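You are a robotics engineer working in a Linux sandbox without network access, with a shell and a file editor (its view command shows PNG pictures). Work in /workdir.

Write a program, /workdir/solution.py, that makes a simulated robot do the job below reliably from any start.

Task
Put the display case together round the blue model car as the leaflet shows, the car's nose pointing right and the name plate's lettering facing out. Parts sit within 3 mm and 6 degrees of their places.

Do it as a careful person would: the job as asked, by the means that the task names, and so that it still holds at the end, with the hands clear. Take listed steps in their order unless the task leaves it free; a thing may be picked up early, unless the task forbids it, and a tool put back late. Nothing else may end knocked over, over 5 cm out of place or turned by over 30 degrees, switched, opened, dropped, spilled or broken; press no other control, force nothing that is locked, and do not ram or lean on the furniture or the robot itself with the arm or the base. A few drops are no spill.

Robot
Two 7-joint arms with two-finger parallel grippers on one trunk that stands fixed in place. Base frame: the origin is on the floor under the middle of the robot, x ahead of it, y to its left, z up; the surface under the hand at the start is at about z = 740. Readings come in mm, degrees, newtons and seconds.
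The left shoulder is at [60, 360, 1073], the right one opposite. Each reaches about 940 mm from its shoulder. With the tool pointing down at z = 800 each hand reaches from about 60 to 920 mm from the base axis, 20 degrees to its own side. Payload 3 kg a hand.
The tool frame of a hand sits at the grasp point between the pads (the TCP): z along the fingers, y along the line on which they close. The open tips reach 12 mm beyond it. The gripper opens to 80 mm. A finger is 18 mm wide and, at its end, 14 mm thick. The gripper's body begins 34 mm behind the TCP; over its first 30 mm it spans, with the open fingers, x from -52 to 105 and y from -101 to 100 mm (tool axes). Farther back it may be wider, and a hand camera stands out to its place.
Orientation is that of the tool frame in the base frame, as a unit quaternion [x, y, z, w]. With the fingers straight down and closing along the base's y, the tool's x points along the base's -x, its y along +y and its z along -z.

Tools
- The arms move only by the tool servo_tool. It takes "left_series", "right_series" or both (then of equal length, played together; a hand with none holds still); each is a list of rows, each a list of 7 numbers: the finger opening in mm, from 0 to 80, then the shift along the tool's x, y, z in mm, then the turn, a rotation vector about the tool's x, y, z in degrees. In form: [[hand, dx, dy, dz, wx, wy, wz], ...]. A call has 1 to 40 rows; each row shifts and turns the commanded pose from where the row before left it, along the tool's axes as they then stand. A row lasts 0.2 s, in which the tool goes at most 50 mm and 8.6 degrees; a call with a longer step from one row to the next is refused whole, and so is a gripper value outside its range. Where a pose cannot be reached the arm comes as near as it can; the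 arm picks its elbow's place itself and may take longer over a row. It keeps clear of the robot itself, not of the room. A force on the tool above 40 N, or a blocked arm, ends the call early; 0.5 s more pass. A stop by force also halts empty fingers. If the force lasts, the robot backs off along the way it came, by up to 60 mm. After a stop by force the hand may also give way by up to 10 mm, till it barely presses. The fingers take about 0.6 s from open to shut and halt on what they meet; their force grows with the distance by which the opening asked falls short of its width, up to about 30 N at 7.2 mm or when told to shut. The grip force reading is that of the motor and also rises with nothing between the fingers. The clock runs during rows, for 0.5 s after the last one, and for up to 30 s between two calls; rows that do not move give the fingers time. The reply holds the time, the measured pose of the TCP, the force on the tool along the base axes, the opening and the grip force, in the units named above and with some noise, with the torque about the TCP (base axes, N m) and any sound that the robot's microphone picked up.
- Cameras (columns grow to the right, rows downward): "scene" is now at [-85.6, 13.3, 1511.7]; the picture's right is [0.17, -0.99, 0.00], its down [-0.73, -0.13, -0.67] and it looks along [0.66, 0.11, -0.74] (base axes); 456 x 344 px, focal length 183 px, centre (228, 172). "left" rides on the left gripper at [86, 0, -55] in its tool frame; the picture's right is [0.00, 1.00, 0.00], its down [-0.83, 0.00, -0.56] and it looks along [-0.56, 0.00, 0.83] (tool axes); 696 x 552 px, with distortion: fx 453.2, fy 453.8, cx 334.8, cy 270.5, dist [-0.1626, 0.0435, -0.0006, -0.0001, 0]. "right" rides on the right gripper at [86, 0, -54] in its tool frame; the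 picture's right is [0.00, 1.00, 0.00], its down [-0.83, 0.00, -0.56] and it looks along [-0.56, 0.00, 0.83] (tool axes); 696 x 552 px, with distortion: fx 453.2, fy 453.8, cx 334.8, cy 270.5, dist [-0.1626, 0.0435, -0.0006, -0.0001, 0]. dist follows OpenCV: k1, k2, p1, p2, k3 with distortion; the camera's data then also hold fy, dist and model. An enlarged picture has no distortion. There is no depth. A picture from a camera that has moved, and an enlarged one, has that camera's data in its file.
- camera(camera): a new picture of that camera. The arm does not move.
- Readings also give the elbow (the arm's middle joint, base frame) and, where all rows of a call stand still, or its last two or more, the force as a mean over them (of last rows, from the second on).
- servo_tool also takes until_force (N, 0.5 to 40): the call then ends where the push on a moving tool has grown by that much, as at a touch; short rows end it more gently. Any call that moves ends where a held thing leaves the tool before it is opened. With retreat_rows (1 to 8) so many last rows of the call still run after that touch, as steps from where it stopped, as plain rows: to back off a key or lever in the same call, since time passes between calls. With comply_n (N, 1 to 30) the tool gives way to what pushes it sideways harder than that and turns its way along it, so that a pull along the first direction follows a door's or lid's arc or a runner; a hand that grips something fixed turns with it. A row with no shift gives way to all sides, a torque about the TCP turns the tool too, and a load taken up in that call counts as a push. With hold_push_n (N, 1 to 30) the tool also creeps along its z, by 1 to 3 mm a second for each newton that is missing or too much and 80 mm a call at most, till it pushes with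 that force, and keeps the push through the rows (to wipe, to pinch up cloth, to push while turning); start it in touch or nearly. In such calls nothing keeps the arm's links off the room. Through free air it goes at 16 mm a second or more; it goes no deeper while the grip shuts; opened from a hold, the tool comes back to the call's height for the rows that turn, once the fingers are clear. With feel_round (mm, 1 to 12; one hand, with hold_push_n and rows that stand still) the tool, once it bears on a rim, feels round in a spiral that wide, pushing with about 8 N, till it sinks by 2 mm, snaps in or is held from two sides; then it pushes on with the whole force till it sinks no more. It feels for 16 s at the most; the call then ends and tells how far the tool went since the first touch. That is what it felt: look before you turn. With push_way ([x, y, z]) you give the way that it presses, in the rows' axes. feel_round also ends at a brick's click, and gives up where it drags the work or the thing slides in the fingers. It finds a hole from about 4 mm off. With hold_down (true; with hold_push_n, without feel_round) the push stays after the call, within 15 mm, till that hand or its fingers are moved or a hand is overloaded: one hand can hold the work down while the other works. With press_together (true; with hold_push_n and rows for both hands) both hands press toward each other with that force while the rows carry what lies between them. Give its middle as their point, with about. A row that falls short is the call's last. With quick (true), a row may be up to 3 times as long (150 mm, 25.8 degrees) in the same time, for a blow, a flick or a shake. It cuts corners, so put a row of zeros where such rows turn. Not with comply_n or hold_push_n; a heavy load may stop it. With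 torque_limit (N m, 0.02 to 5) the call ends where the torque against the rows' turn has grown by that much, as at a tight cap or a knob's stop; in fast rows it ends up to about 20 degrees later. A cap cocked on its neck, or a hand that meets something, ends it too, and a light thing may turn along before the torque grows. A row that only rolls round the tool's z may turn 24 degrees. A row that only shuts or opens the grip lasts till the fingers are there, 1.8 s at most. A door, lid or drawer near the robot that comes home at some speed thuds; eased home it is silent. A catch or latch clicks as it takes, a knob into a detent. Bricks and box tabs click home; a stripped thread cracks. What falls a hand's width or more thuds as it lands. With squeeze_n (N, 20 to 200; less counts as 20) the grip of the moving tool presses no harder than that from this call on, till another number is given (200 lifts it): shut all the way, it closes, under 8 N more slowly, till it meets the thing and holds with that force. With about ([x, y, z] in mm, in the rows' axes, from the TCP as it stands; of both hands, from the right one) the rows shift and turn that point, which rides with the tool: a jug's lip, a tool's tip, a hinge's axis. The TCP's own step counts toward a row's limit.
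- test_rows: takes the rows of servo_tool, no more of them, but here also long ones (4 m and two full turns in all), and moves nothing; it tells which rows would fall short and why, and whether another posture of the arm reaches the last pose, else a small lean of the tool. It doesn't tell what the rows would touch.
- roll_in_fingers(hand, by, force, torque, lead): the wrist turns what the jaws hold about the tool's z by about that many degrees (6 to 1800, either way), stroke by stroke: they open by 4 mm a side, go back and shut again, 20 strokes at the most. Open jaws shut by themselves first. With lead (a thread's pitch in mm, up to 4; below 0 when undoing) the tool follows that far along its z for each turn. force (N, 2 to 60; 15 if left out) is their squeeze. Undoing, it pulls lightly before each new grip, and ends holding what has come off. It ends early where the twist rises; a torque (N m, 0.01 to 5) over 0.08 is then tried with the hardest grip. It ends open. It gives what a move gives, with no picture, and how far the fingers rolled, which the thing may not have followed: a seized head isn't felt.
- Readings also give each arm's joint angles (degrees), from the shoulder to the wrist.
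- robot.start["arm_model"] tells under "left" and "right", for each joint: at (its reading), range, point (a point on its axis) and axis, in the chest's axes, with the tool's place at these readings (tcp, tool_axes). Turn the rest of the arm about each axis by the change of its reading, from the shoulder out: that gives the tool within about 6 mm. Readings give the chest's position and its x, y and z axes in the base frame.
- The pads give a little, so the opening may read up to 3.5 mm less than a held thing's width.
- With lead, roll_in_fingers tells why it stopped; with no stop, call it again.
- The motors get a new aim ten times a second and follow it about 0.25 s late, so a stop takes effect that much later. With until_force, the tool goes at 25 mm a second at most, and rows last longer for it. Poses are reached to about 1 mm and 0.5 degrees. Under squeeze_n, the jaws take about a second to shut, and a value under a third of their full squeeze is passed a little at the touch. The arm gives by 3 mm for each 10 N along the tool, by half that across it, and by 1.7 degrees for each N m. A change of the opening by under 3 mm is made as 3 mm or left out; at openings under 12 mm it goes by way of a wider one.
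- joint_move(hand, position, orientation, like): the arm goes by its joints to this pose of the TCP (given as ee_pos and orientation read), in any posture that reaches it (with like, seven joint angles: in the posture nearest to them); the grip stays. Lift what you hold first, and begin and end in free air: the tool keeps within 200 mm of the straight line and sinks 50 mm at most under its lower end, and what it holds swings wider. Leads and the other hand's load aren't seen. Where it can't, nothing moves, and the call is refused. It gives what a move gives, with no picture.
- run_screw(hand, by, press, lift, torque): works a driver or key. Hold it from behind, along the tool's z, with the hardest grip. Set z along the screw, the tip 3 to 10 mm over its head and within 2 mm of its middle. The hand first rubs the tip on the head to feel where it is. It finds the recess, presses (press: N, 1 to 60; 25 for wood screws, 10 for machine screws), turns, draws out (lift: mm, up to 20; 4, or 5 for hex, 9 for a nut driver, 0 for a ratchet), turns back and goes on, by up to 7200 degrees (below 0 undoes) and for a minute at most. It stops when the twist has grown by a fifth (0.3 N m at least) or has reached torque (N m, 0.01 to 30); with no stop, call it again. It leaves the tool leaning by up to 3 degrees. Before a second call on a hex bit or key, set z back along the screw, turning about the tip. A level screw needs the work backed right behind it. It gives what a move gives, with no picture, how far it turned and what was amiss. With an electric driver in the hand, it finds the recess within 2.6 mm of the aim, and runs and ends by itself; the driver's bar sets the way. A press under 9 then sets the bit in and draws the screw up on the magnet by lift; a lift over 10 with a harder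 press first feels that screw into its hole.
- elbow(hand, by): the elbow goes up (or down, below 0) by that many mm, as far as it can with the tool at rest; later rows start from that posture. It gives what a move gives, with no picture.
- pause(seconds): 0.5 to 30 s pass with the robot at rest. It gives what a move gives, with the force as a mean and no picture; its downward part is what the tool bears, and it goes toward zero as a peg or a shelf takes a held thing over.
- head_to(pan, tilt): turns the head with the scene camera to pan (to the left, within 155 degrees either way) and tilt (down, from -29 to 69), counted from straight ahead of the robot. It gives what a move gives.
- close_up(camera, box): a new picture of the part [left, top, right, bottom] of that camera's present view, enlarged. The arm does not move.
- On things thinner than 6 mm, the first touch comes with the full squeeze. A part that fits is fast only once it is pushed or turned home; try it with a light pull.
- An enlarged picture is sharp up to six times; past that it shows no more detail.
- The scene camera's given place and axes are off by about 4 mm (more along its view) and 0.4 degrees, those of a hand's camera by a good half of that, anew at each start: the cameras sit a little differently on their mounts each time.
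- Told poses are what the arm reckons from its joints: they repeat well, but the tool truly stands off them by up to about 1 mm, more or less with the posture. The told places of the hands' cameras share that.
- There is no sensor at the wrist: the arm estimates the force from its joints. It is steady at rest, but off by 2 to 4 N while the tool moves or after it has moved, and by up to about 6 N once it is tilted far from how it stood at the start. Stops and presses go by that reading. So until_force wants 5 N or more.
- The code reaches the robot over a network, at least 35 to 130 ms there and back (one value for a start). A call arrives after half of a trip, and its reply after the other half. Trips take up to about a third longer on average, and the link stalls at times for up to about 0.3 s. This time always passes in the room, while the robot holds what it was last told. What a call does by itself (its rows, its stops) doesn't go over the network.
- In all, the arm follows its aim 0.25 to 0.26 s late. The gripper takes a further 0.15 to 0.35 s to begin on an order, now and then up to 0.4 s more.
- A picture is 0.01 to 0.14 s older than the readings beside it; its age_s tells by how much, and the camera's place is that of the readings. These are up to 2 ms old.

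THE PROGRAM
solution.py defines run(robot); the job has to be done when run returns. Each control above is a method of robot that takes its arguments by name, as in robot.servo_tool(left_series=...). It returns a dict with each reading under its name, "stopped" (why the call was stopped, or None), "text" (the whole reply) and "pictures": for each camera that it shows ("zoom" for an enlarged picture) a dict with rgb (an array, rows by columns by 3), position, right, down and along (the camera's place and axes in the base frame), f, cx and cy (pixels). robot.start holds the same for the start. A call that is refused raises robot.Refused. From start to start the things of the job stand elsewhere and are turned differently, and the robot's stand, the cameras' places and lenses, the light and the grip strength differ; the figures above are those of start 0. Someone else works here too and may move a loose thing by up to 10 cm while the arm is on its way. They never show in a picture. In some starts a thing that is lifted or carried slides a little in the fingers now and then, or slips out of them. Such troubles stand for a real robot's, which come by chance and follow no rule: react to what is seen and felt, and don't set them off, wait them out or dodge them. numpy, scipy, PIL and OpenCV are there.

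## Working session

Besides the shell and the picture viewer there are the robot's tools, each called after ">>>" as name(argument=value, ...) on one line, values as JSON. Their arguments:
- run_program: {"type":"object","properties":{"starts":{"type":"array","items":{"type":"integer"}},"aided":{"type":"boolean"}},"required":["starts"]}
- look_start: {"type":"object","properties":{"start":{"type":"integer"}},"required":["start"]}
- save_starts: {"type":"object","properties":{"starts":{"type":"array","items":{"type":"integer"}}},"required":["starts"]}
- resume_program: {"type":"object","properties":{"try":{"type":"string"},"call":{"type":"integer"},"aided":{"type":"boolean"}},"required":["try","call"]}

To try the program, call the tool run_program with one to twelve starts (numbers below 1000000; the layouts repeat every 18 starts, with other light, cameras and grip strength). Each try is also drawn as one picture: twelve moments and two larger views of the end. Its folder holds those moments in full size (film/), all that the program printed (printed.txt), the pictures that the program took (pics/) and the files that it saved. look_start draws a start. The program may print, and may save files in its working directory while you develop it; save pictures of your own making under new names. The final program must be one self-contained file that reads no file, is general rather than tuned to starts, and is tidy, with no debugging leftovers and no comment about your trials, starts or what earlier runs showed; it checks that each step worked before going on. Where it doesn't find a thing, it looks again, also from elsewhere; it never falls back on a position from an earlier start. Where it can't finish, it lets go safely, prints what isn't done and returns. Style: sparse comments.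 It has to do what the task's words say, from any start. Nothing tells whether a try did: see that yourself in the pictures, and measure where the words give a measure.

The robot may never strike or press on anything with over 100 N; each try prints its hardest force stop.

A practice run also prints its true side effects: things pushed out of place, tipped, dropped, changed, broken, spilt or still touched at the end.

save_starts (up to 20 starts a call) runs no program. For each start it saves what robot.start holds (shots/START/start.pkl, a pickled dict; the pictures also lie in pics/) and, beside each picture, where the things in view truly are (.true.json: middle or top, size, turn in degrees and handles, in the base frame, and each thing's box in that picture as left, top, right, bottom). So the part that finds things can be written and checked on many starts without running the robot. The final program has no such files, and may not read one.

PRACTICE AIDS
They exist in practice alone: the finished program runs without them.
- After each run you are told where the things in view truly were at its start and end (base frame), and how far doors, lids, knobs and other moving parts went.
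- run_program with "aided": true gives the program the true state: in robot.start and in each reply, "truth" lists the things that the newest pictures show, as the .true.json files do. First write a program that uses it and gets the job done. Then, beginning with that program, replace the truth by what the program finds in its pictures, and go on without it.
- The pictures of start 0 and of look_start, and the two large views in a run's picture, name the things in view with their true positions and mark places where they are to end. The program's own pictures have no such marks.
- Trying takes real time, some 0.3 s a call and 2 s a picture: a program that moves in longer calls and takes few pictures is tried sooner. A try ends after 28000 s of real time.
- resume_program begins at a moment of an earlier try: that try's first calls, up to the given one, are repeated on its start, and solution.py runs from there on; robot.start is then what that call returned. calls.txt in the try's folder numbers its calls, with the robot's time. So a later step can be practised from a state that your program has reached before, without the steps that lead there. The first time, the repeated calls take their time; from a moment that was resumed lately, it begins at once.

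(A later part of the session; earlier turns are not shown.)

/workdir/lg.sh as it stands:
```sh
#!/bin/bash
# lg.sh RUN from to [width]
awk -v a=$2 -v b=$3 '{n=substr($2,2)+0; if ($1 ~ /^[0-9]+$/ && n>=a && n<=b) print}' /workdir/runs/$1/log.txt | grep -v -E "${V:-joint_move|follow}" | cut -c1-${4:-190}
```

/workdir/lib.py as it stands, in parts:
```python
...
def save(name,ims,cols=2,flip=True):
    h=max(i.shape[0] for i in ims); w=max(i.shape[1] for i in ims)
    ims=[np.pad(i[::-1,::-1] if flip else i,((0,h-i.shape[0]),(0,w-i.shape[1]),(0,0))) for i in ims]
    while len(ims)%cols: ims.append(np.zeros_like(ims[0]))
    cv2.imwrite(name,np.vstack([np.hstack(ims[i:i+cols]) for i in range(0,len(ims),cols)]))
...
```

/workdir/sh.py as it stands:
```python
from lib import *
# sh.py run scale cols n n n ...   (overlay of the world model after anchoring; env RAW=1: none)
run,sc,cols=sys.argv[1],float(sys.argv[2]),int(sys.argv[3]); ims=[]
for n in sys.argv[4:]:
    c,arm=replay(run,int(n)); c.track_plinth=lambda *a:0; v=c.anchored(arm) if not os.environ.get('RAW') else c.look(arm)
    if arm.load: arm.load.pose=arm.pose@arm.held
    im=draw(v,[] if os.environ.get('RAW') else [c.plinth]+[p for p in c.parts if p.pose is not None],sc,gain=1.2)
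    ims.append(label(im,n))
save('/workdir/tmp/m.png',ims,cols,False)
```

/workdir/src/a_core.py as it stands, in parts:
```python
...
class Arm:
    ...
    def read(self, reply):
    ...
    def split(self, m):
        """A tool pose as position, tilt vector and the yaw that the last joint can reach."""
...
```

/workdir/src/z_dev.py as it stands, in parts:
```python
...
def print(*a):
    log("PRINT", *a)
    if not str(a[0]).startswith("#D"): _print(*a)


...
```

>>> run_program(starts=[60,61,62,63,64,65,66,67,68,69,70,71])

```text
start 60: the program ran to its end; ended at 549 s after 431 calls; force stops 0; side effects: none; picture: runs/053_start60/film.png
truly, at the start (base frame, mm): slotted corner post middle [665.0, 105.0, 793.0], turned -90.0 degrees; slotted corner post middle [665.0, 55.0, 793.0], turned -90.0 degrees; slotted corner post middle [665.0, 5.0, 793.0], turned -90.0 degrees; slotted corner post middle [665.0, -45.0, 793.0], turned -90.0 degrees; blue model car middle [540.0, -285.0, 774.0], turned 0.0 degrees; long clear pane middle [540.0, -160.0, 784.0], turned 0.0 degrees; long clear pane middle [540.0, -200.0, 784.0], turned 0.0 degrees; short clear pane middle [652.0, 200.0, 784.0], turned 0.0 degrees; short clear pane middle [652.0, 160.0, 784.0], turned 0.0 degrees; clear case lid middle [627.0, 343.0, 765.0], turned 13.0 degrees; name plate middle [472.0, 202.0, 759.0], turned 178.0 degrees; case plinth middle [507.0, 15.0, 765.0], turned -90.0 degrees; display case project board middle [560.0, 5.0, 754.0], turned -90.0 degrees; display case leaflet middle [857.0, -35.0, 873.0], turned -88.0 degrees
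truly, at the end (base frame, mm): slotted corner post middle [571.0, 125.0, 797.0], turned 0.0 degrees; slotted corner post middle [463.0, 125.0, 797.0], turned 0.0 degrees; slotted corner post middle [463.0, -95.0, 797.0], turned -90.0 degrees; slotted corner post middle [571.0, -95.0, 797.0], turned -180.0 degrees; blue model car middle [517.0, 14.0, 796.0], turned -90.0 degrees; long clear pane middle [571.0, 15.0, 806.0], turned 90.0 degrees; long clear pane middle [463.0, 15.0, 806.0], turned 90.0 degrees; short clear pane middle [517.0, 125.0, 806.0], turned 0.0 degrees; short clear pane middle [518.0, -95.0, 806.0], turned 0.0 degrees; clear case lid middle [517.0, 15.0, 849.0], turned 90.0 degrees; name plate middle [439.0, 15.0, 781.0], turned -90.0 degrees
The display case is complete.

start 61: the program ran to its end; ended at 638 s after 493 calls; force stops 0; side effects: none; picture: runs/053_start61/film.png
truly, at the start (base frame, mm): slotted corner post middle [615.0, 205.0, 793.0], turned -90.0 degrees; slotted corner post middle [615.0, 155.0, 793.0], turned -90.0 degrees; slotted corner post middle [615.0, 105.0, 793.0], turned -90.0 degrees; slotted corner post middle [615.0, 55.0, 793.0], turned -90.0 degrees; blue model car middle [471.0, -256.0, 769.0], turned 47.0 degrees; long clear pane middle [490.0, -60.0, 784.0], turned 0.0 degrees; long clear pane middle [490.0, -100.0, 784.0], turned 0.0 degrees; short clear pane middle [602.0, 300.0, 784.0], turned 0.0 degrees; short clear pane middle [602.0, 260.0, 784.0], turned 0.0 degrees; clear case lid middle [486.0, 481.0, 765.0], turned 144.0 degrees; name plate middle [440.0, 283.0, 759.0], turned 0.0 degrees; case plinth middle [457.0, 115.0, 765.0], turned -90.0 degrees;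 display case leaflet middle [826.0, 168.0, 873.0], turned -101.0 degrees; display case project board middle [510.0, 105.0, 754.0], turned -90.0 degrees
truly, at the end (base frame, mm): slotted corner post middle [521.0, 225.0, 797.0], turned 0.0 degrees; slotted corner post middle [413.0, 225.0, 797.0], turned 0.0 degrees; slotted corner post middle [413.0, 5.0, 797.0], turned -90.0 degrees; slotted corner post middle [521.0, 5.0, 797.0], turned -90.0 degrees; blue model car middle [467.0, 115.0, 796.0], turned -90.0 degrees; long clear pane middle [521.0, 115.0, 806.0], turned 90.0 degrees; long clear pane middle [413.0, 115.0, 806.0], turned 90.0 degrees; short clear pane middle [467.0, 225.0, 806.0], turned 0.0 degrees; short clear pane middle [468.0, 5.0, 806.0], turned 0.0 degrees; clear case lid middle [467.0, 115.0, 849.0], turned 90.0 degrees; name plate middle [389.0, 115.0, 781.0], turned -90.0 degrees; folded blue t-shirt middle [610.0, 803.0, 771.0], turned -89.0 degrees; folded blue t-shirt middle [613.0, 807.0, 750.0], turned -91.0 degrees
the car slipped from the fingers
The display case is complete.

start 62: the program ran to its end; ended at 684 s after 509 calls; force stops 0; side effects: none; picture: runs/053_start62/film.png
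truly, at the start (base frame, mm): slotted corner post middle [715.0, 105.0, 793.0], turned -90.0 degrees; slotted corner post middle [715.0, 55.0, 793.0], turned -90.0 degrees; slotted corner post middle [715.0, 5.0, 793.0], turned -90.0 degrees; slotted corner post middle [715.0, -45.0, 793.0], turned -90.0 degrees; blue model car middle [566.0, -357.0, 769.0], turned -97.0 degrees; long clear pane middle [590.0, -160.0, 784.0], turned 0.0 degrees; long clear pane middle [590.0, -200.0, 784.0], turned 0.0 degrees; short clear pane middle [702.0, 200.0, 784.0], turned 0.0 degrees; short clear pane middle [702.0, 160.0, 784.0], turned 0.0 degrees; clear case lid middle [501.0, 311.0, 766.0], turned 173.0 degrees; name plate middle [540.0, 183.0, 759.0], turned 0.0 degrees; case plinth middle [557.0, 15.0, 765.0], turned -90.0 degrees; display case project board middle [610.0, 5.0, 754.0], turned -90.0 degrees; display case leaflet middle [911.0, 70.0, 873.0], turned -94.0 degrees
truly, at the end (base frame, mm): slotted corner post middle [621.0, 125.0, 797.0], turned 0.0 degrees; slotted corner post middle [513.0, 125.0, 797.0], turned 0.0 degrees; slotted corner post middle [513.0, -95.0, 797.0], turned -90.0 degrees; slotted corner post middle [621.0, -95.0, 797.0], turned 180.0 degrees; blue model car middle [568.0, 14.0, 796.0], turned -90.0 degrees; long clear pane middle [621.0, 15.0, 806.0], turned 90.0 degrees; long clear pane middle [513.0, 15.0, 806.0], turned 90.0 degrees; short clear pane middle [567.0, 124.0, 806.0], turned 0.0 degrees; short clear pane middle [567.0, -95.0, 806.0], turned 0.0 degrees; clear case lid middle [567.0, 15.0, 849.0], turned 90.0 degrees; name plate middle [489.0, 15.0, 781.0], turned -90.0 degrees
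the car slipped from the fingers
The display case is complete.

start 63: the program ran to its end; ended at 590 s after 456 calls; force stops 0; side effects: none; picture: runs/053_start63/film.png
truly, at the start (base frame, mm): slotted corner post middle [615.0, 105.0, 793.0], turned -90.0 degrees; slotted corner post middle [615.0, 55.0, 793.0], turned -90.0 degrees; slotted corner post middle [615.0, 5.0, 793.0], turned -90.0 degrees; slotted corner post middle [615.0, -45.0, 793.0], turned -90.0 degrees; blue model car middle [462.0, -364.0, 769.0], turned 114.0 degrees; long clear pane middle [490.0, -160.0, 784.0], turned 0.0 degrees; long clear pane middle [490.0, -200.0, 784.0], turned 0.0 degrees; short clear pane middle [602.0, 200.0, 784.0], turned 0.0 degrees; short clear pane middle [602.0, 160.0, 784.0], turned 0.0 degrees; clear case lid middle [460.0, 349.0, 764.0], turned 5.0 degrees; name plate middle [393.0, 193.0, 759.0], turned -142.0 degrees; display case leaflet middle [816.0, 142.0, 873.0], turned -83.0 degrees; display case project board middle [510.0, 5.0, 754.0], turned -90.0 degrees; case plinth middle [457.0, 15.0, 765.0], turned -90.0 degrees
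truly, at the end (base frame, mm): slotted corner post middle [521.0, 125.0, 797.0], turned 0.0 degrees; slotted corner post middle [413.0, 125.0, 797.0], turned 0.0 degrees; slotted corner post middle [413.0, -95.0, 797.0], turned -91.0 degrees; slotted corner post middle [521.0, -95.0, 797.0], turned -180.0 degrees; blue model car middle [468.0, 14.0, 796.0], turned -90.0 degrees; long clear pane middle [521.0, 15.0, 806.0], turned 90.0 degrees; long clear pane middle [413.0, 15.0, 806.0], turned 90.0 degrees; short clear pane middle [468.0, 125.0, 806.0], turned 0.0 degrees; short clear pane middle [467.0, -95.0, 806.0], turned 0.0 degrees; clear case lid middle [468.0, 15.0, 849.0], turned 90.0 degrees; name plate middle [389.0, 16.0, 781.0], turned -90.0 degrees; folded blue t-shirt middle [610.0, 703.0, 771.0], turned -89.0 degrees; folded blue t-shirt middle [613.0, 707.0, 750.0], turned -91.0 degrees
The display case is complete.

start 64: the program ran to its end; ended at 574 s after 481 calls; force stops 0; side effects: none; picture: runs/053_start64/film.png
truly, at the start (base frame, mm): slotted corner post middle [765.0, 155.0, 793.0], turned -90.0 degrees; slotted corner post middle [765.0, 105.0, 793.0], turned -90.0 degrees; slotted corner post middle [765.0, 55.0, 793.0], turned -90.0 degrees; slotted corner post middle [765.0, 5.0, 793.0], turned -90.0 degrees; blue model car middle [640.0, -235.0, 774.0], turned 0.0 degrees; long clear pane middle [640.0, -110.0, 784.0], turned 0.0 degrees; long clear pane middle [640.0, -150.0, 784.0], turned 0.0 degrees; short clear pane middle [752.0, 250.0, 784.0], turned 0.0 degrees; short clear pane middle [752.0, 210.0, 784.0], turned 0.0 degrees; clear case lid middle [677.0, 390.0, 766.0], turned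 -6.0 degrees; name plate middle [609.0, 273.0, 759.0], turned -25.0 degrees; case plinth middle [607.0, 65.0, 765.0], turned -90.0 degrees; display case project board middle [660.0, 55.0, 754.0], turned -90.0 degrees; display case leaflet middle [959.0, 71.0, 873.0], turned -85.0 degrees
truly, at the end (base frame, mm): slotted corner post middle [671.0, 175.0, 797.0], turned 0.0 degrees; slotted corner post middle [563.0, 175.0, 797.0], turned 0.0 degrees; slotted corner post middle [563.0, -45.0, 797.0], turned -90.0 degrees; slotted corner post middle [671.0, -45.0, 797.0], turned -1.0 degrees; blue model car middle [617.0, 66.0, 796.0], turned -90.0 degrees; long clear pane middle [671.0, 65.0, 806.0], turned 90.0 degrees; long clear pane middle [563.0, 64.0, 806.0], turned 90.0 degrees; short clear pane middle [617.0, 175.0, 806.0], turned 0.0 degrees; short clear pane middle [617.0, -45.0, 806.0], turned 1.0 degrees; clear case lid middle [618.0, 65.0, 849.0], turned -90.0 degrees; name plate middle [539.0, 64.0, 781.0], turned -90.0 degrees
The display case is complete.

start 65: the program ran to its end; ended at 555 s after 431 calls; force stops 0; side effects: none; picture: runs/053_start65/film.png
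truly, at the start (base frame, mm): slotted corner post middle [715.0, 205.0, 793.0], turned -90.0 degrees; slotted corner post middle [715.0, 155.0, 793.0], turned -90.0 degrees; slotted corner post middle [715.0, 105.0, 793.0], turned -90.0 degrees; slotted corner post middle [715.0, 55.0, 793.0], turned -90.0 degrees; blue model car middle [586.0, -253.0, 774.0], turned 156.0 degrees; long clear pane middle [590.0, -60.0, 784.0], turned 0.0 degrees; long clear pane middle [590.0, -100.0, 784.0], turned 0.0 degrees; short clear pane middle [702.0, 300.0, 784.0], turned 0.0 degrees; short clear pane middle [702.0, 260.0, 784.0], turned 0.0 degrees; clear case lid middle [587.0, 452.0, 766.0], turned -129.0 degrees; name plate middle [567.0, 279.0, 759.0], turned 167.0 degrees; case plinth middle [557.0, 115.0, 765.0], turned -90.0 degrees; display case project board middle [610.0, 105.0, 754.0], turned -90.0 degrees
truly, at the end (base frame, mm): slotted corner post middle [621.0, 225.0, 797.0], turned 0.0 degrees; slotted corner post middle [513.0, 225.0, 797.0], turned 0.0 degrees; slotted corner post middle [513.0, 5.0, 797.0], turned -90.0 degrees; slotted corner post middle [621.0, 5.0, 797.0], turned 0.0 degrees; blue model car middle [567.0, 116.0, 796.0], turned -90.0 degrees; long clear pane middle [622.0, 115.0, 806.0], turned -90.0 degrees; long clear pane middle [513.0, 115.0, 806.0], turned 90.0 degrees; short clear pane middle [567.0, 225.0, 806.0], turned 0.0 degrees; short clear pane middle [568.0, 5.0, 806.0], turned 0.0 degrees; clear case lid middle [567.0, 115.0, 849.0], turned -90.0 degrees; name plate middle [489.0, 115.0, 781.0], turned -89.0 degrees
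The display case is complete.

start 66: the program ran to its end; ended at 575 s after 441 calls; force stops 0; side effects: none; picture: runs/053_start66/film.png
truly, at the start (base frame, mm): slotted corner post middle [715.0, 105.0, 793.0], turned -90.0 degrees; slotted corner post middle [715.0, 55.0, 793.0], turned -90.0 degrees; slotted corner post middle [715.0, 5.0, 793.0], turned -90.0 degrees; slotted corner post middle [715.0, -45.0, 793.0], turned -90.0 degrees; blue model car middle [529.0, -310.0, 774.0], turned -146.0 degrees; long clear pane middle [590.0, -160.0, 784.0], turned 0.0 degrees; long clear pane middle [590.0, -200.0, 784.0], turned 0.0 degrees; short clear pane middle [702.0, 200.0, 784.0], turned 0.0 degrees; short clear pane middle [702.0, 160.0, 784.0], turned 0.0 degrees; clear case lid middle [616.0, 379.0, 765.0], turned 9.0 degrees; name plate middle [465.0, 238.0, 759.0], turned -176.0 degrees; case plinth middle [557.0, 15.0, 765.0], turned -90.0 degrees; display case project board middle [610.0, 5.0, 754.0], turned -90.0 degrees; display case leaflet middle [922.0, -38.0, 873.0], turned -96.0 degrees
truly, at the end (base frame, mm): slotted corner post middle [621.0, 125.0, 797.0], turned 0.0 degrees; slotted corner post middle [513.0, 125.0, 797.0], turned 0.0 degrees; slotted corner post middle [513.0, -95.0, 797.0], turned -90.0 degrees; slotted corner post middle [621.0, -95.0, 797.0], turned -180.0 degrees; blue model car middle [568.0, 15.0, 796.0], turned -90.0 degrees; long clear pane middle [621.0, 15.0, 806.0], turned 90.0 degrees; long clear pane middle [513.0, 15.0, 806.0], turned 90.0 degrees; short clear pane middle [567.0, 125.0, 806.0], turned 0.0 degrees; short clear pane middle [568.0, -95.0, 806.0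], turned 0.0 degrees; clear case lid middle [568.0, 16.0, 849.0], turned 90.0 degrees; name plate middle [489.0, 15.0, 781.0], turned -90.0 degrees
The display case is complete.

start 67: the program ran to its end; ended at 680 s after 514 calls; force stops 0; side effects: none; picture: runs/053_start67/film.png
truly, at the start (base frame, mm): slotted corner post middle [765.0, 155.0, 793.0], turned -90.0 degrees; slotted corner post middle [765.0, 105.0, 793.0], turned -90.0 degrees; slotted corner post middle [765.0, 55.0, 793.0], turned -90.0 degrees; slotted corner post middle [765.0, 5.0, 793.0], turned -90.0 degrees; blue model car middle [620.0, -302.0, 770.0], turned -165.0 degrees; long clear pane middle [640.0, -110.0, 784.0], turned 0.0 degrees; long clear pane middle [640.0, -150.0, 784.0], turned 0.0 degrees; short clear pane middle [752.0, 250.0, 784.0], turned 0.0 degrees; short clear pane middle [752.0, 210.0, 784.0], turned 0.0 degrees; clear case lid middle [688.0, 402.0, 766.0], turned 2.0 degrees; name plate middle [519.0, 229.0, 759.0], turned 171.0 degrees; case plinth middle [607.0, 65.0, 765.0], turned -90.0 degrees; display case project board middle [660.0, 55.0, 754.0], turned -90.0 degrees
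truly, at the end (base frame, mm): slotted corner post middle [671.0, 175.0, 797.0], turned 0.0 degrees; slotted corner post middle [563.0, 175.0, 797.0], turned 0.0 degrees; slotted corner post middle [563.0, -45.0, 797.0], turned -90.0 degrees; slotted corner post middle [671.0, -45.0, 797.0], turned 0.0 degrees; blue model car middle [617.0, 65.0, 796.0], turned -90.0 degrees; long clear pane middle [671.0, 65.0, 806.0], turned 90.0 degrees; long clear pane middle [563.0, 65.0, 806.0], turned 90.0 degrees; short clear pane middle [617.0, 175.0, 806.0], turned 0.0 degrees; short clear pane middle [617.0, -45.0, 806.0], turned 0.0 degrees; clear case lid middle [617.0, 65.0, 849.0], turned -90.0 degrees; name plate middle [539.0, 65.0, 781.0], turned -90.0 degrees
the lid slipped from the fingers
the name plate slipped from the fingers
The display case is complete.

start 68: the program ran to its end; ended at 1007 s after 744 calls; force stops 1, the hardest at 40 N; side effects: none; picture: runs/053_start68/film.png
truly, at the start (base frame, mm): slotted corner post middle [815.0, 205.0, 793.0], turned -90.0 degrees; slotted corner post middle [815.0, 155.0, 793.0], turned -90.0 degrees; slotted corner post middle [815.0, 105.0, 793.0], turned -90.0 degrees; slotted corner post middle [815.0, 55.0, 793.0], turned -90.0 degrees; blue model car middle [761.0, -249.0, 769.0], turned 67.0 degrees; long clear pane middle [690.0, -60.0, 784.0], turned 0.0 degrees; long clear pane middle [690.0, -100.0, 784.0], turned 0.0 degrees; short clear pane middle [802.0, 300.0, 784.0], turned 0.0 degrees; short clear pane middle [802.0, 260.0, 784.0], turned 0.0 degrees; clear case lid middle [695.0, 418.0, 766.0], turned 6.0 degrees; name plate middle [640.0, 283.0, 759.0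], turned 0.0 degrees; case plinth middle [657.0, 115.0, 765.0], turned -90.0 degrees; display case project board middle [710.0, 105.0, 754.0], turned -90.0 degrees
truly, at the end (base frame, mm): slotted corner post middle [721.0, 225.0, 797.0], turned 0.0 degrees; slotted corner post middle [613.0, 5.0, 797.0], turned -90.0 degrees; slotted corner post middle [721.0, 5.0, 797.0], turned -90.0 degrees; blue model car middle [667.0, 114.0, 796.0], turned -90.0 degrees; long clear pane middle [721.0, 115.0, 806.0], turned -90.0 degrees; long clear pane middle [613.0, 115.0, 806.0], turned 90.0 degrees; short clear pane middle [667.0, 225.0, 806.0], turned 0.0 degrees; short clear pane middle [668.0, 5.0, 806.0], turned 0.0 degrees; clear case lid middle [668.0, 116.0, 849.0], turned 90.0 degrees; name plate middle [589.0, 116.0, 781.0], turned -90.0 degrees
the long pane slipped from the fingers
the long pane slipped from the fingers
the long pane slipped from the fingers
the name plate slipped from the fingers
The display case is complete.

start 69: the program ran to its end; ended at 663 s after 499 calls; force stops 0; side effects: none; picture: runs/053_start69/film.png
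truly, at the start (base frame, mm): slotted corner post middle [815.0, 155.0, 793.0], turned -90.0 degrees; slotted corner post middle [815.0, 105.0, 793.0], turned -90.0 degrees; slotted corner post middle [815.0, 55.0, 793.0], turned -90.0 degrees; slotted corner post middle [815.0, 5.0, 793.0], turned -90.0 degrees; blue model car middle [691.0, -235.0, 774.0], turned 0.0 degrees; long clear pane middle [690.0, -110.0, 784.0], turned 0.0 degrees; long clear pane middle [690.0, -150.0, 784.0], turned 0.0 degrees; short clear pane middle [802.0, 250.0, 784.0], turned 0.0 degrees; short clear pane middle [802.0, 210.0, 784.0], turned 0.0 degrees; clear case lid middle [639.0, 336.0, 766.0], turned 3.0 degrees; name plate middle [581.0, 231.0, 759.0], turned -6.0 degrees; case plinth middle [657.0, 65.0, 765.0], turned -90.0 degrees; display case project board middle [710.0, 55.0, 754.0], turned -90.0 degrees
truly, at the end (base frame, mm): slotted corner post middle [721.0, 175.0, 797.0], turned -90.0 degrees; slotted corner post middle [613.0, 175.0, 797.0], turned -90.0 degrees; slotted corner post middle [613.0, -45.0, 797.0], turned -90.0 degrees; slotted corner post middle [721.0, -45.0, 797.0], turned -90.0 degrees; blue model car middle [668.0, 66.0, 796.0], turned -90.0 degrees; long clear pane middle [721.0, 65.0, 806.0], turned 90.0 degrees; long clear pane middle [614.0, 65.0, 806.0], turned 90.0 degrees; short clear pane middle [667.0, 175.0, 806.0], turned 0.0 degrees; short clear pane middle [667.0, -45.0, 806.0], turned 0.0 degrees; clear case lid middle [667.0, 65.0, 849.0], turned 90.0 degrees; name plate middle [589.0, 66.0, 781.0], turned -90.0 degrees
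The display case is complete.

start 70: the program ran to its end; ended at 652 s after 473 calls; force stops 0; side effects: none; picture: runs/053_start70/film.png
truly, at the start (base frame, mm): slotted corner post middle [665.0, 205.0, 793.0], turned -90.0 degrees; slotted corner post middle [665.0, 155.0, 793.0], turned -90.0 degrees; slotted corner post middle [665.0, 105.0, 793.0], turned -90.0 degrees; slotted corner post middle [665.0, 55.0, 793.0], turned -90.0 degrees; blue model car middle [606.0, -237.0, 769.0], turned -95.0 degrees; long clear pane middle [540.0, -60.0, 784.0], turned 0.0 degrees; long clear pane middle [540.0, -100.0, 784.0], turned 0.0 degrees; short clear pane middle [652.0, 300.0, 784.0], turned 0.0 degrees; short clear pane middle [652.0, 260.0, 784.0], turned 0.0 degrees; clear case lid middle [449.0, 438.0, 765.0], turned -10.0 degrees; name plate middle [383.0, 225.0, 746.0], turned 86.0 degrees; case plinth middle [507.0, 115.0, 765.0], turned -90.0 degrees; display case project board middle [560.0, 105.0, 754.0], turned -90.0 degrees
truly, at the end (base frame, mm): slotted corner post middle [571.0, 225.0, 797.0], turned 0.0 degrees; slotted corner post middle [463.0, 225.0, 797.0], turned 0.0 degrees; slotted corner post middle [463.0, 5.0, 797.0], turned -90.0 degrees; slotted corner post middle [571.0, 5.0, 797.0], turned -90.0 degrees; blue model car middle [518.0, 114.0, 796.0], turned -90.0 degrees; long clear pane middle [571.0, 115.0, 806.0], turned -90.0 degrees; long clear pane middle [463.0, 116.0, 806.0], turned 90.0 degrees; short clear pane middle [517.0, 225.0, 806.0], turned 0.0 degrees; short clear pane middle [517.0, 5.0, 806.0], turned 0.0 degrees; clear case lid middle [518.0, 115.0, 849.0], turned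 -90.0 degrees; name plate middle [439.0, 115.0, 781.0], turned -90.0 degrees; folded blue t-shirt middle [660.0, 803.0, 771.0], turned -89.0 degrees; folded blue t-shirt middle [663.0, 807.0, 750.0], turned -91.0 degrees
The display case is complete.

start 71: the program ran to its end; ended at 600 s after 474 calls; force stops 0; side effects: none; picture: runs/053_start71/film.png
truly, at the start (base frame, mm): slotted corner post middle [715.0, 205.0, 793.0], turned -90.0 degrees; slotted corner post middle [715.0, 155.0, 793.0], turned -90.0 degrees; slotted corner post middle [715.0, 105.0, 793.0], turned -90.0 degrees; slotted corner post middle [715.0, 55.0, 793.0], turned -90.0 degrees; blue model car middle [616.0, -243.0, 774.0], turned -155.0 degrees; long clear pane middle [590.0, -60.0, 784.0], turned 0.0 degrees; long clear pane middle [590.0, -100.0, 784.0], turned 0.0 degrees; short clear pane middle [702.0, 300.0, 784.0], turned 0.0 degrees; short clear pane middle [702.0, 260.0, 784.0], turned 0.0 degrees; clear case lid middle [640.0, 453.0, 766.0], turned -151.0 degrees; name plate middle [540.0, 283.0, 759.0], turned 0.0 degrees; case plinth middle [557.0, 115.0, 765.0], turned -90.0 degrees; display case project board middle [610.0, 105.0, 754.0], turned -90.0 degrees
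truly, at the end (base frame, mm): slotted corner post middle [621.0, 225.0, 797.0], turned 0.0 degrees; slotted corner post middle [513.0, 225.0, 797.0], turned 0.0 degrees; slotted corner post middle [513.0, 5.0, 797.0], turned -90.0 degrees; slotted corner post middle [621.0, 5.0, 797.0], turned 0.0 degrees; blue model car middle [567.0, 114.0, 796.0], turned -89.0 degrees; long clear pane middle [621.0, 115.0, 806.0], turned -90.0 degrees; long clear pane middle [513.0, 115.0, 806.0], turned 90.0 degrees; short clear pane middle [567.0, 225.0, 806.0], turned 0.0 degrees; short clear pane middle [567.0, 4.0, 806.0], turned 0.0 degrees; clear case lid middle [567.0, 115.0, 849.0], turned -90.0 degrees; name plate middle [489.0, 115.0, 781.0], turned -90.0 degrees
The display case is complete.
```

```bash
cd /workdir; python ev.py 053 150 | cut -c1-160
```

```text
== 053_start60 [' 549 #119 END elbow -439.90 cpu 37.81']
  241 #48 check 226 0.79 [-0.1 -1.77 -0.26 0.11 0.18 -0.29] 1.79
  549 #119 The display case is complete.
== 053_start61 [' 638 #136 END elbow -373.00 cpu 52.37']
  280 #57 FOUND car [ 4. -474. -9.] tilt 0
  585 #129 plan name plate left 3.02 4.10
  638 #136 The display case is complete.
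== 053_start62 [' 684 #143 END elbow -477.80 cpu 51.80']
  196 #37 inspect post 128 [0.79] [ 1.05 -0.74 16.61 0.96 0.1 0.19] [0. 0. 0.] SLID
  202 #39 inspect post 227 [0.76 0.63] [ 0.56 -0.28 16.86 0.8 -0.1 0.3 ] [ 0.41 0.17 -0.12] SLID
  326 #62 FOUND car [ 10. -376. -3.] tilt 5
  333 #64 anchor right 373 0.68 [ 1.12 -3.54 0.34 -0.17 -0.14 -0. ] [0.3 0.1 0.43]
  358 #69 inspect car 344 [0.78 0.74] [-1.4 1.29 5.54 -0.07 0.04 0.24] [ 0.12 -0.05 0.54] SLID
  636 #136 plan name plate right 0.80 4.10
  650 #138 anchor right 147 0.35 [-1.99 3.58 0.27 0.03 -0.03 0.16] [0.74 0.42 1.27]
  684 #143 The display case is complete.
== 053_start63 [' 590 #126 END elbow -438.10 cpu 40.78']
  321 #68 down True 0.09 [ 1.52 0.12 0.09 0.11 -0.06 0.12] [-4.5 0.8 -1.5]
  590 #126 The display case is complete.
== 053_start64 [' 574 #130 END elbow -401.80 cpu 45.35']
  574 #130 The display case is complete.
== 053_start65 [' 554 #125 END elbow -369.90 cpu 38.14']
  440 #99 inspect short pane 354 [0.74 0.62 0.8 0.82] [ 1. -0.12 20.38 -0.13 0.31 -0.05] [-0.03 0.5 -0.05] SLID
  496 #115 inspect lid 306 [0.57 0.68] [-0.31 -0.5 4.93 0.01 0.05 -0.02] [ 0.28 -0.25 0.08] SLID
  554 #125 The display case is complete.
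== 053_start66 [' 575 #121 END elbow -377.00 cpu 39.62']
  575 #121 The display case is complete.
== 053_start67 [' 680 #147 END elbow -392.00 cpu 60.83']
  302 #61 inspect long pane 210 [0.65 0.77 0.71 0.79] [ 0.31 0.79 18.07 -0.15 0.2 -0.11] [ 0.06 -0.22 0.18] SLID
  528 #122 FOUND lid [ 80. 336. -5.] tilt 0
  569 #130 plan name plate left 0.88 4.10
  598 #135 !! servo_tool left stopped in row 4 (left hand): the held thing left the tool; the commanded pose is now the measured one [] [519.4 233.5 890
  626 #140 FOUND name plate [-88. 164. -13.] tilt 0
  626 #140 plan name plate left 0.88 4.10
  680 #147 The display case is complete.
== 053_start68 ['1006 #200 END elbow -371.70 cpu 99.92']
  432 #87 !! servo_tool right stopped in row 4 (right hand): the held thing left the tool; the commanded pose is now the measured one [] [690.3 -99.8 92
  458 #92 FOUND long pane [ 35. -215. 12.] tilt 0
  515 #102 FOUND long pane [ 52. -259. -10.] tilt 73
  515 #102 plan long pane right 1.89 5.60
  541 #107 touch [-0.11 -0.12 -0.65 0.28 0.22 0.28]
  542 #107 !! servo_tool right stopped in row 1 (right hand): the force on the tool passed its limit at 40 N (the readings are from after the stop); the
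  542 #107 grip 66.70 [ 0.08 0.97 -1.59 0.51 0.39 -0.28]
  569 #112 FOUND long pane [ 55. -267. -20.] tilt 90
  569 #112 plan long pane right 1.68 5.00
  594 #117 touch [-0.28 0.24 1.82 -0.07 0.11 0.13]
  596 #117 grip 67.00 [-0.59 -0.7 2.03 -0.3 -0.02 -0.1 ]
  607 #117 meeting right [483.03 -11.66 951.86 45.76 15.65 0. 171.65] [396.97 11.66 991.48 -45.76 15.65 0. 8.35] [ 11.5 10.8 17.4 129.7 63.2 51.6 -189.8
  640 #124 inspect long pane 245 [0.77 0.8 0.85 0.86] [-1.36 -0.26 -3.75 0.21 1.66 0.13] [ 0.08 -0.02 0.59] SLID
  808 #169 plan name plate right 1.11 4.10
  871 #179 FOUND name plate [-167. 71. -26.] tilt 90
  871 #179 plan name plate left 2.02 3.60
  953 #193 FOUND name plate [-164. 80. -23.] tilt 0
  953 #193 plan name plate right 0.79 4.10
  1006 #200 The display case is complete.
== 053_start69 [' 663 #135 END elbow -420.00 cpu 50.76']
  648 #133 inspect name plate 99 [0.91] [-1.19 -0.65 0.93 0.24 4.6 0.33] [0. 0. 0.] SLID
  663 #135 The display case is complete.
== 053_start70 [' 652 #127 END elbow -367.00 cpu 38.23']
  607 #123 anchor right 264 0.25 [-1.3 -2.9 -0.77 -0.01 0.07 -0.1 ] [0.21 0.17 0.45]
  652 #127 The display case is complete.
== 053_start71 [' 600 #128 END elbow -372.00 cpu 38.72']
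  538 #118 inspect lid 301 [0.56 0.76] [ 0.42 -0.02 4.42 0.1 0.26 -0.16] [-0.01 -0.33 -0.02] SLID
  600 #128 The display case is complete.
```

```bash
cd /workdir; ls runs/053_start68/film | tr '\n' ' '; python -c "
from PIL import Image
im=Image.open('runs/053_start68/film.png'); print(im.size); w,h=im.size
im.crop((0,int(h*0.55),w,h)).save('tmp/m.png')"
```

```text
00_0s.png 01_38s.png 02_79s.png 03_123s.png 04_176s.png 05_249s.png 06_320s.png 07_449s.png 08_631s.png 09_778s.png 10_910s.png 11_1007s.png (1280, 1000)
```

View /workdir/tmp/m.png

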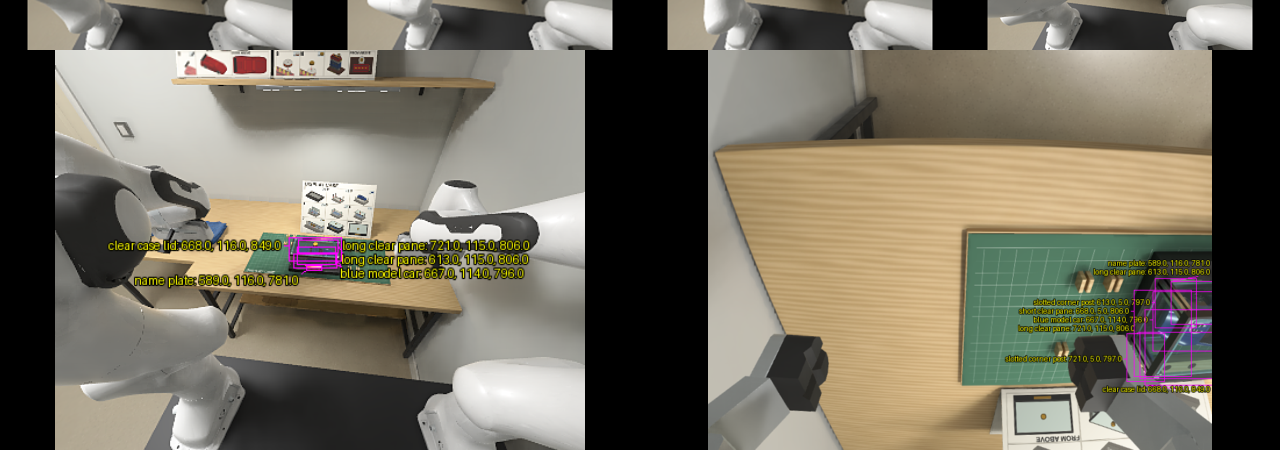

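```bash
cd /workdir; V="anchor" ./lg.sh 053_start68 102 108 330; RAW=1 python sh.py 053_start68 0.7 3 106 107 200; sed -n '/def jaws/,/^    def [a-z]*(self.*$/p' src/a_core.py | head -20
```

```text
 515 #102 recognise long pane ([0.69 0.72 0.58 0.7 0.66] 1.00 0.70 0.00) [ 52.17 -258.74 -9.77 106.4 6.23 4.88]
 515 #102 FOUND long pane [ 52. -259. -10.] tilt 73
 515 #102 plan long pane right 1.89 5.60 [ 673.94 -149.06 770.7 8.49 0.85 0. 6.81] [-35. 0. 9. 82. 0. -0.]
 535 #106 pick long pane right 100 [0.65] [ 0.37 -0.14 -0.75 0.31 -0.11 -0.06]
 536 #107 pick long pane right 156 [0.65 0.73] [ 0.04 -0.15 -0.06 0.17 0.06 0.06]
 541 #107 touch [-0.11 -0.12 -0.65 0.28 0.22 0.28]
 542 #107 !! servo_tool right stopped in row 1 (right hand): the force on the tool passed its limit at 40 N (the readings are from after the stop); the commanded pose is now the measured one [] [ 674.17 -148.72 771.54] [ 22.3 42.9 -4.4 103.1 20.4 34. -4.9]
 542 #107 grip 66.70 [ 0.08 0.97 -1.59 0.51 0.39 -0.28]
 544 #107 PRINT the long pane slipped from the fingers
    def jaws(self, width):
        self.grip = float(np.clip(width, 0, 80))
        return self.play([[self.grip, 0, 0, 0, 0, 0, 0]] * 2)

    def take_posture(self, joints, place):
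        told = inv(self.offset) @ place
        try:
            reply = self.call("joint_move", hand=self.name, position=told[:3, 3].tolist(), like=joints.tolist(),
                              orientation=Rotation.from_matrix(told[:3, :3]).as_quat().tolist())
        except self.robot.Refused:
            return
        self.aim = self.pose if reply["stopped"] else place
        if reply["stopped"]:
            raise Trouble(f"the {self.name} arm was stopped: {reply['stopped']}")
```

View /workdir/tmp/m.png

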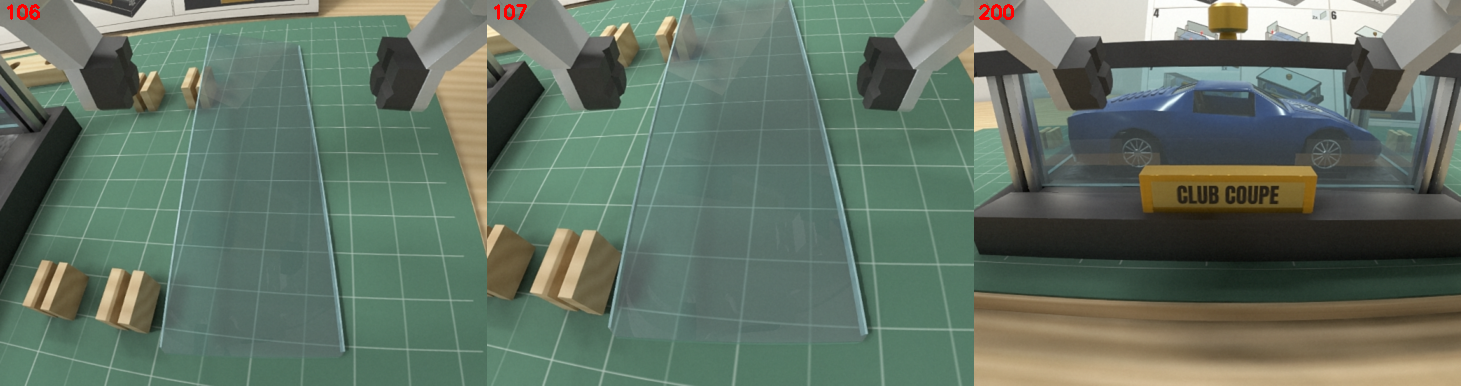

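```bash
cd /workdir; cat build.sh; ./build.sh final; awk 'length>125{print FILENAME": "FNR": "length}' solution.py | wc -l; awk 'length>120' solution.py | wc -l; python -m pyflakes solution.py 2>&1 | head; python - <<'E'
import ast,re,collections
src=open('/workdir/solution.py').read(); t=ast.parse(src)
words=collections.Counter(re.findall(r'[A-Za-z_]\w*',src))
for n in ast.walk(t):
    names=[]
    if isinstance(n,(ast.FunctionDef,ast.ClassDef)): names=[n.name]
    if isinstance(n,ast.Name) and isinstance(n.ctx,ast.Store): names=[n.id]
    if isinstance(n,ast.Attribute) and isinstance(n.ctx,ast.Store): names=[n.attr]
    if isinstance(n,ast.arg): names=[n.arg]
    if isinstance(n,(ast.Import,ast.ImportFrom)): names=[(a.asname or a.name).split('.')[0] for a in n.names]
    for k in names:
        if words[k]<2: print('unused',k,n.lineno)
E
cat src/a_core.py
```

```text
#!/bin/bash
# build.sh dev | final
cd /workdir
if [ "$1" = final ]; then cat src/[a-y]_*.py | grep -v '#D$' > solution.py; else cat src/[a-z]_*.py > solution.py; fi
python3 -m py_compile solution.py && wc -l solution.py
1957 solution.py
14
36
python3.13: No module named pyflakes
"""Assembles the display case: posts, car, long panes, short panes, lid, name plate."""
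import collections
import contextlib
import copy
import functools
import heapq
import itertools
import operator

import cv2
import numpy as np
from numpy.linalg import inv
from scipy.spatial.transform import Rotation

# Poses are 4 x 4 matrices in mm. The kit frame lies in the middle of the plinth's top face,
# x away from the name plate's side and z up.


def pose(x=0.0, y=0.0, z=0.0, yaw=0.0, pitch=0.0, roll=0.0):
    a = np.radians([yaw, pitch, roll])
    (cy, cp, cr), (sy, sp, sr) = np.cos(a), np.sin(a)
    return np.array([[cy * cp, cy * sp * sr - sy * cr, cy * sp * cr + sy * sr, x],
                     [sy * cp, sy * sp * sr + cy * cr, sy * sp * cr - cy * sr, y],
                     [-sp, cp * sr, cp * cr, z], [0, 0, 0, 1]])


def twist(v):
    """Pose from a shift and a rotation vector in degrees."""
    m = np.eye(4)
    m[:3, :3] = cv2.Rodrigues(np.radians(np.asarray(v[3:6], float)))[0]
    m[:3, 3] = v[:3]
    return m


def untwist(m):
    return np.r_[m[:3, 3], Rotation.from_matrix(m[:3, :3]).as_rotvec(degrees=True)]


def apply(m, points):
    return np.asarray(points, float) @ m[:3, :3].T + m[:3, 3]


def shifted(m, v):
    out = m.copy()
    out[:3, 3] += v
    return out


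def raised(m, dz):
    return shifted(m, (0, 0, dz))


def at_height(m, z):
    return raised(m, z - m[2, 3])


def apart(a, b):
    """Distance and angle between two poses."""
    d = untwist(inv(a) @ b)
    return np.linalg.norm(d[:3]), np.linalg.norm(d[3:])


def heading(m):
    return np.degrees(np.arctan2(m[1, 0], m[0, 0]))


def wrapped(angle):
    return (angle + 180) % 360 - 180


def unit(v):
    v = np.asarray(v, float)
    return v / np.maximum(np.linalg.norm(v, axis=-1, keepdims=True), 1e-9)


DOWN = pose(pitch=180)


def tool(x=0.0, y=0.0, z=0.0, yaw=0.0, lean=0.0):
    """Fingers down, camera behind them; a lean points the fingers away from the camera's side."""
    return pose(x, y, z, yaw, -lean) @ DOWN


class Trouble(Exception):
    """A step did not go as planned and has to be looked at again."""


class Failure(Exception):
    """The job cannot go on."""


# ---------------------------------------------------------------- arms


class Linkage:
    """The joints of an arm, to foresee where its elbow goes."""

    def __init__(self, start, name):
        model, chest = start["arm_model"][name], np.array(start["chest position"])
        self.zero, self.axes, self.points = np.array(model["at"]), unit(model["axis"]), np.array(model["point"]) + chest
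        self.middle, self.span = np.mean(model["range"], 1), np.ptp(model["range"], axis=1) / 2
        self.tool = pose(*(chest + model["tcp"]))
        self.tool[:3, :3] = np.transpose(model["tool_axes"])

    def state(self, joints):
        """Tool pose, Jacobian and elbow."""
        m, points, axes = np.eye(4), [], []
        for point, axis, angle in zip(self.points, self.axes, joints - self.zero):
            points.append(apply(m, point)), axes.append(m[:3, :3] @ axis)
            turn = twist(np.r_[point, axis * angle])
            m = m @ shifted(turn, -turn[:3, :3] @ point)
        m = m @ self.tool
        return m, np.c_[np.radians(np.cross(axes, m[:3, 3] - points)), axes].T, points[3]

    def toward(self, joints, place):
        """The least change of the joints that takes the tool to a near place."""
        now, jacobian, _ = self.state(joints)
        miss = untwist(inv(now) @ place).reshape(2, 3) @ now[:3, :3].T
        return joints + np.linalg.lstsq(jacobian, miss.ravel(), rcond=None)[0]

    def swing(self, joints, sign):
        """Postures with the same tool pose, the elbow turned ever farther one way."""
        place, way, postures = self.state(joints)[0], sign * np.eye(7)[2], [joints]
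        for _ in range(8):
            free = np.linalg.svd(self.state(postures[-1])[1])[2][-1]
            way = free * np.sign(free @ way)
            postures.append(self.toward(postures[-1] + 16 * way, place))
        return list(itertools.takewhile(lambda q: np.all(abs(q - self.middle) < self.span - 3), postures[1:]))


class Arm:
    def __init__(self, robot, name):
        self.robot, self.name = robot, name
        self.side = 1 if name == "left" else -1
        self.links = Linkage(robot.start, name)
        self.shoulder = self.links.points[0]
        self.other = self.load = self.held = None
        self.offset = np.eye(4)
        self.read(robot.start)
        self.aim, self.easy, self.grip = self.pose, self.joints, 80.0
        self.eye, self.white = View(robot.start["pictures"][name]), np.ones(3, np.float32)
        self.camera, self.mount = inv(self.pose) @ self.eye.told, np.eye(4)

    def read(self, reply):
        told = pose(*reply[self.name + "_ee_pos"])
        told[:3, :3] = Rotation.from_quat(reply[self.name + "_orientation"]).as_matrix()
        self.pose = self.offset @ told
        self.width, self.elbow = reply[self.name + "_width"], reply[self.name + "_elbow"]
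        self.joints = np.array(reply[self.name + "_joint angles"])
        self.force = np.array(reply[self.name + "_ft_force"])
        if self.load:
            self.load.pose = self.pose @ self.held

    def call(self, control, **arguments):
        reply = getattr(self.robot, control)(**arguments)
        for arm in (self, self.other):
            if arm.name + "_ee_pos" in reply:
                arm.read(reply)
        return reply

    def correct(self, shift):
        """Takes in that the tool is really moved by shift from where it was thought to be."""
        self.offset, self.pose, self.aim = shift @ self.offset, shift @ self.pose, shift @ self.aim

    def body(self, place=None, width=None):
        return Thing(hand_shape(round(self.width if width is None else width)), self.pose if place is None else place)

    def wrist(self, m):
        return m[:3, 3] - 207 * m[:3, 2]

    def split(self, m):
        """A tool pose as position, tilt vector and the yaw that the last joint can reach."""
        axis = np.cross((0, 0, -1), m[:3, 2])
        tilt = unit(axis) * np.degrees(np.arccos(np.clip(-m[2, 2], -1, 1)))
        yaw = heading(twist(np.r_[0, 0, 0, -tilt]) @ m @ DOWN)
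        x, y, _ = self.wrist(m) - self.shoulder
        middle = np.degrees(np.arctan2(y, x)) - 45 * self.side + self.wind(m)
        return np.r_[m[:3, 3], tilt, middle + wrapped(yaw - middle)]

    @staticmethod
    def join(v):
        return twist(v[:6]) @ tool(yaw=v[6])

    def wind(self, m):
        """Roughly how far the last joint stands from the middle of its range."""
        x, y, _ = (unit(self.wrist(m) - self.shoulder) - (0, 0, 0.4)) @ m[:3, :3]
        return wrapped(45 * self.side - np.degrees(np.arctan2(y, -x)))

    def strain(self, m):
        """Above 1 the arm is too stretched, too folded or too wound up to work well."""
        d = self.wrist(m) - self.shoulder
        along = d @ m[:3, 2]
        reach = np.hypot(np.linalg.norm(d - along * m[:3, 2]) - 88, along)
        return max(reach / 700, 230 / max(reach, 1), abs(self.wind(m)) / 160)

    def line(self, start, end, step, turn, eased=False):
        """Poses on the way from start to end, at most step and turn apart."""
        a, b = self.split(start), self.split(end)
        if apart(start, end)[1] < 20:
            b[6] = a[6] + wrapped(b[6] - a[6])
        angle = np.linalg.norm(b[3:6] - a[3:6]) + abs(b[6] - a[6])
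        n = int(max(1, np.ceil(np.linalg.norm(b[:3] - a[:3]) / step), np.ceil(angle / turn)))
        pace = np.r_[0.25, 0.75, np.ones(n - 2), 0.75, 0.25] if eased and n > 1 else np.ones(n)
        return [self.join(a + (b - a) * s) for s in np.cumsum(pace) / pace.sum()]

    def bend(self, m):
        """How far the wrist would be bent there, with the elbow as it was at the start."""
        way = self.line(self.links.state(self.easy)[0], m, 100, 25)
        return functools.reduce(self.links.toward, way, self.easy)[5]

    def way(self, targets, step, turn, eased=False):
        return [m for start, end in chain([self.aim, *targets]) for m in self.line(start, end, step, turn, eased)]

    def rows(self, targets, step, turn, eased=False):
        way = [self.aim] + self.way(targets, step, turn, eased)
        return [[float(self.grip)] + untwist(inv(a) @ b).tolist() for a, b in chain(way)]

    def reaches(self, targets):
        try:
            reply = self.robot.test_rows(**{self.name + "_series": self.rows(targets, 400, 60)})
        except self.robot.Refused:
            return False
        return "short" not in reply["text"]

    def play(self, rows, **options):
        """Runs rows and keeps track of the commanded pose; returns why they were stopped."""
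        for first in range(0, len(rows), 40):
            part = rows[first:first + 40]
            reply = self.call("servo_tool", **{self.name + "_series": part}, **options)
            if reply["stopped"]:
                self.aim = self.pose
                return reply["stopped"]
            for row in part:
                self.aim = self.aim @ twist(row[1:])
        return None

    def move(self, *targets, step=40, turn=7.5, **options):
        stopped = self.play(self.rows(targets, step, turn, step > 8), **options)
        if not stopped:
            off = untwist(inv(self.aim) @ self.pose)
            self.aim = self.aim @ twist(off * (0.35 if np.linalg.norm(off[:3]) < 3 else 1))
        return stopped

    def jaws(self, width):
        self.grip = float(np.clip(width, 0, 80))
        return self.play([[self.grip, 0, 0, 0, 0, 0, 0]] * 2)

    def take_posture(self, joints, place):
        told = inv(self.offset) @ place
        try:
            reply = self.call("joint_move", hand=self.name, position=told[:3, 3].tolist(), like=joints.tolist(),
                              orientation=Rotation.from_matrix(told[:3, :3]).as_quat().tolist())
        except self.robot.Refused:
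            return
        self.aim = self.pose if reply["stopped"] else place
        if reply["stopped"]:
            raise Trouble(f"the {self.name} arm was stopped: {reply['stopped']}")
```

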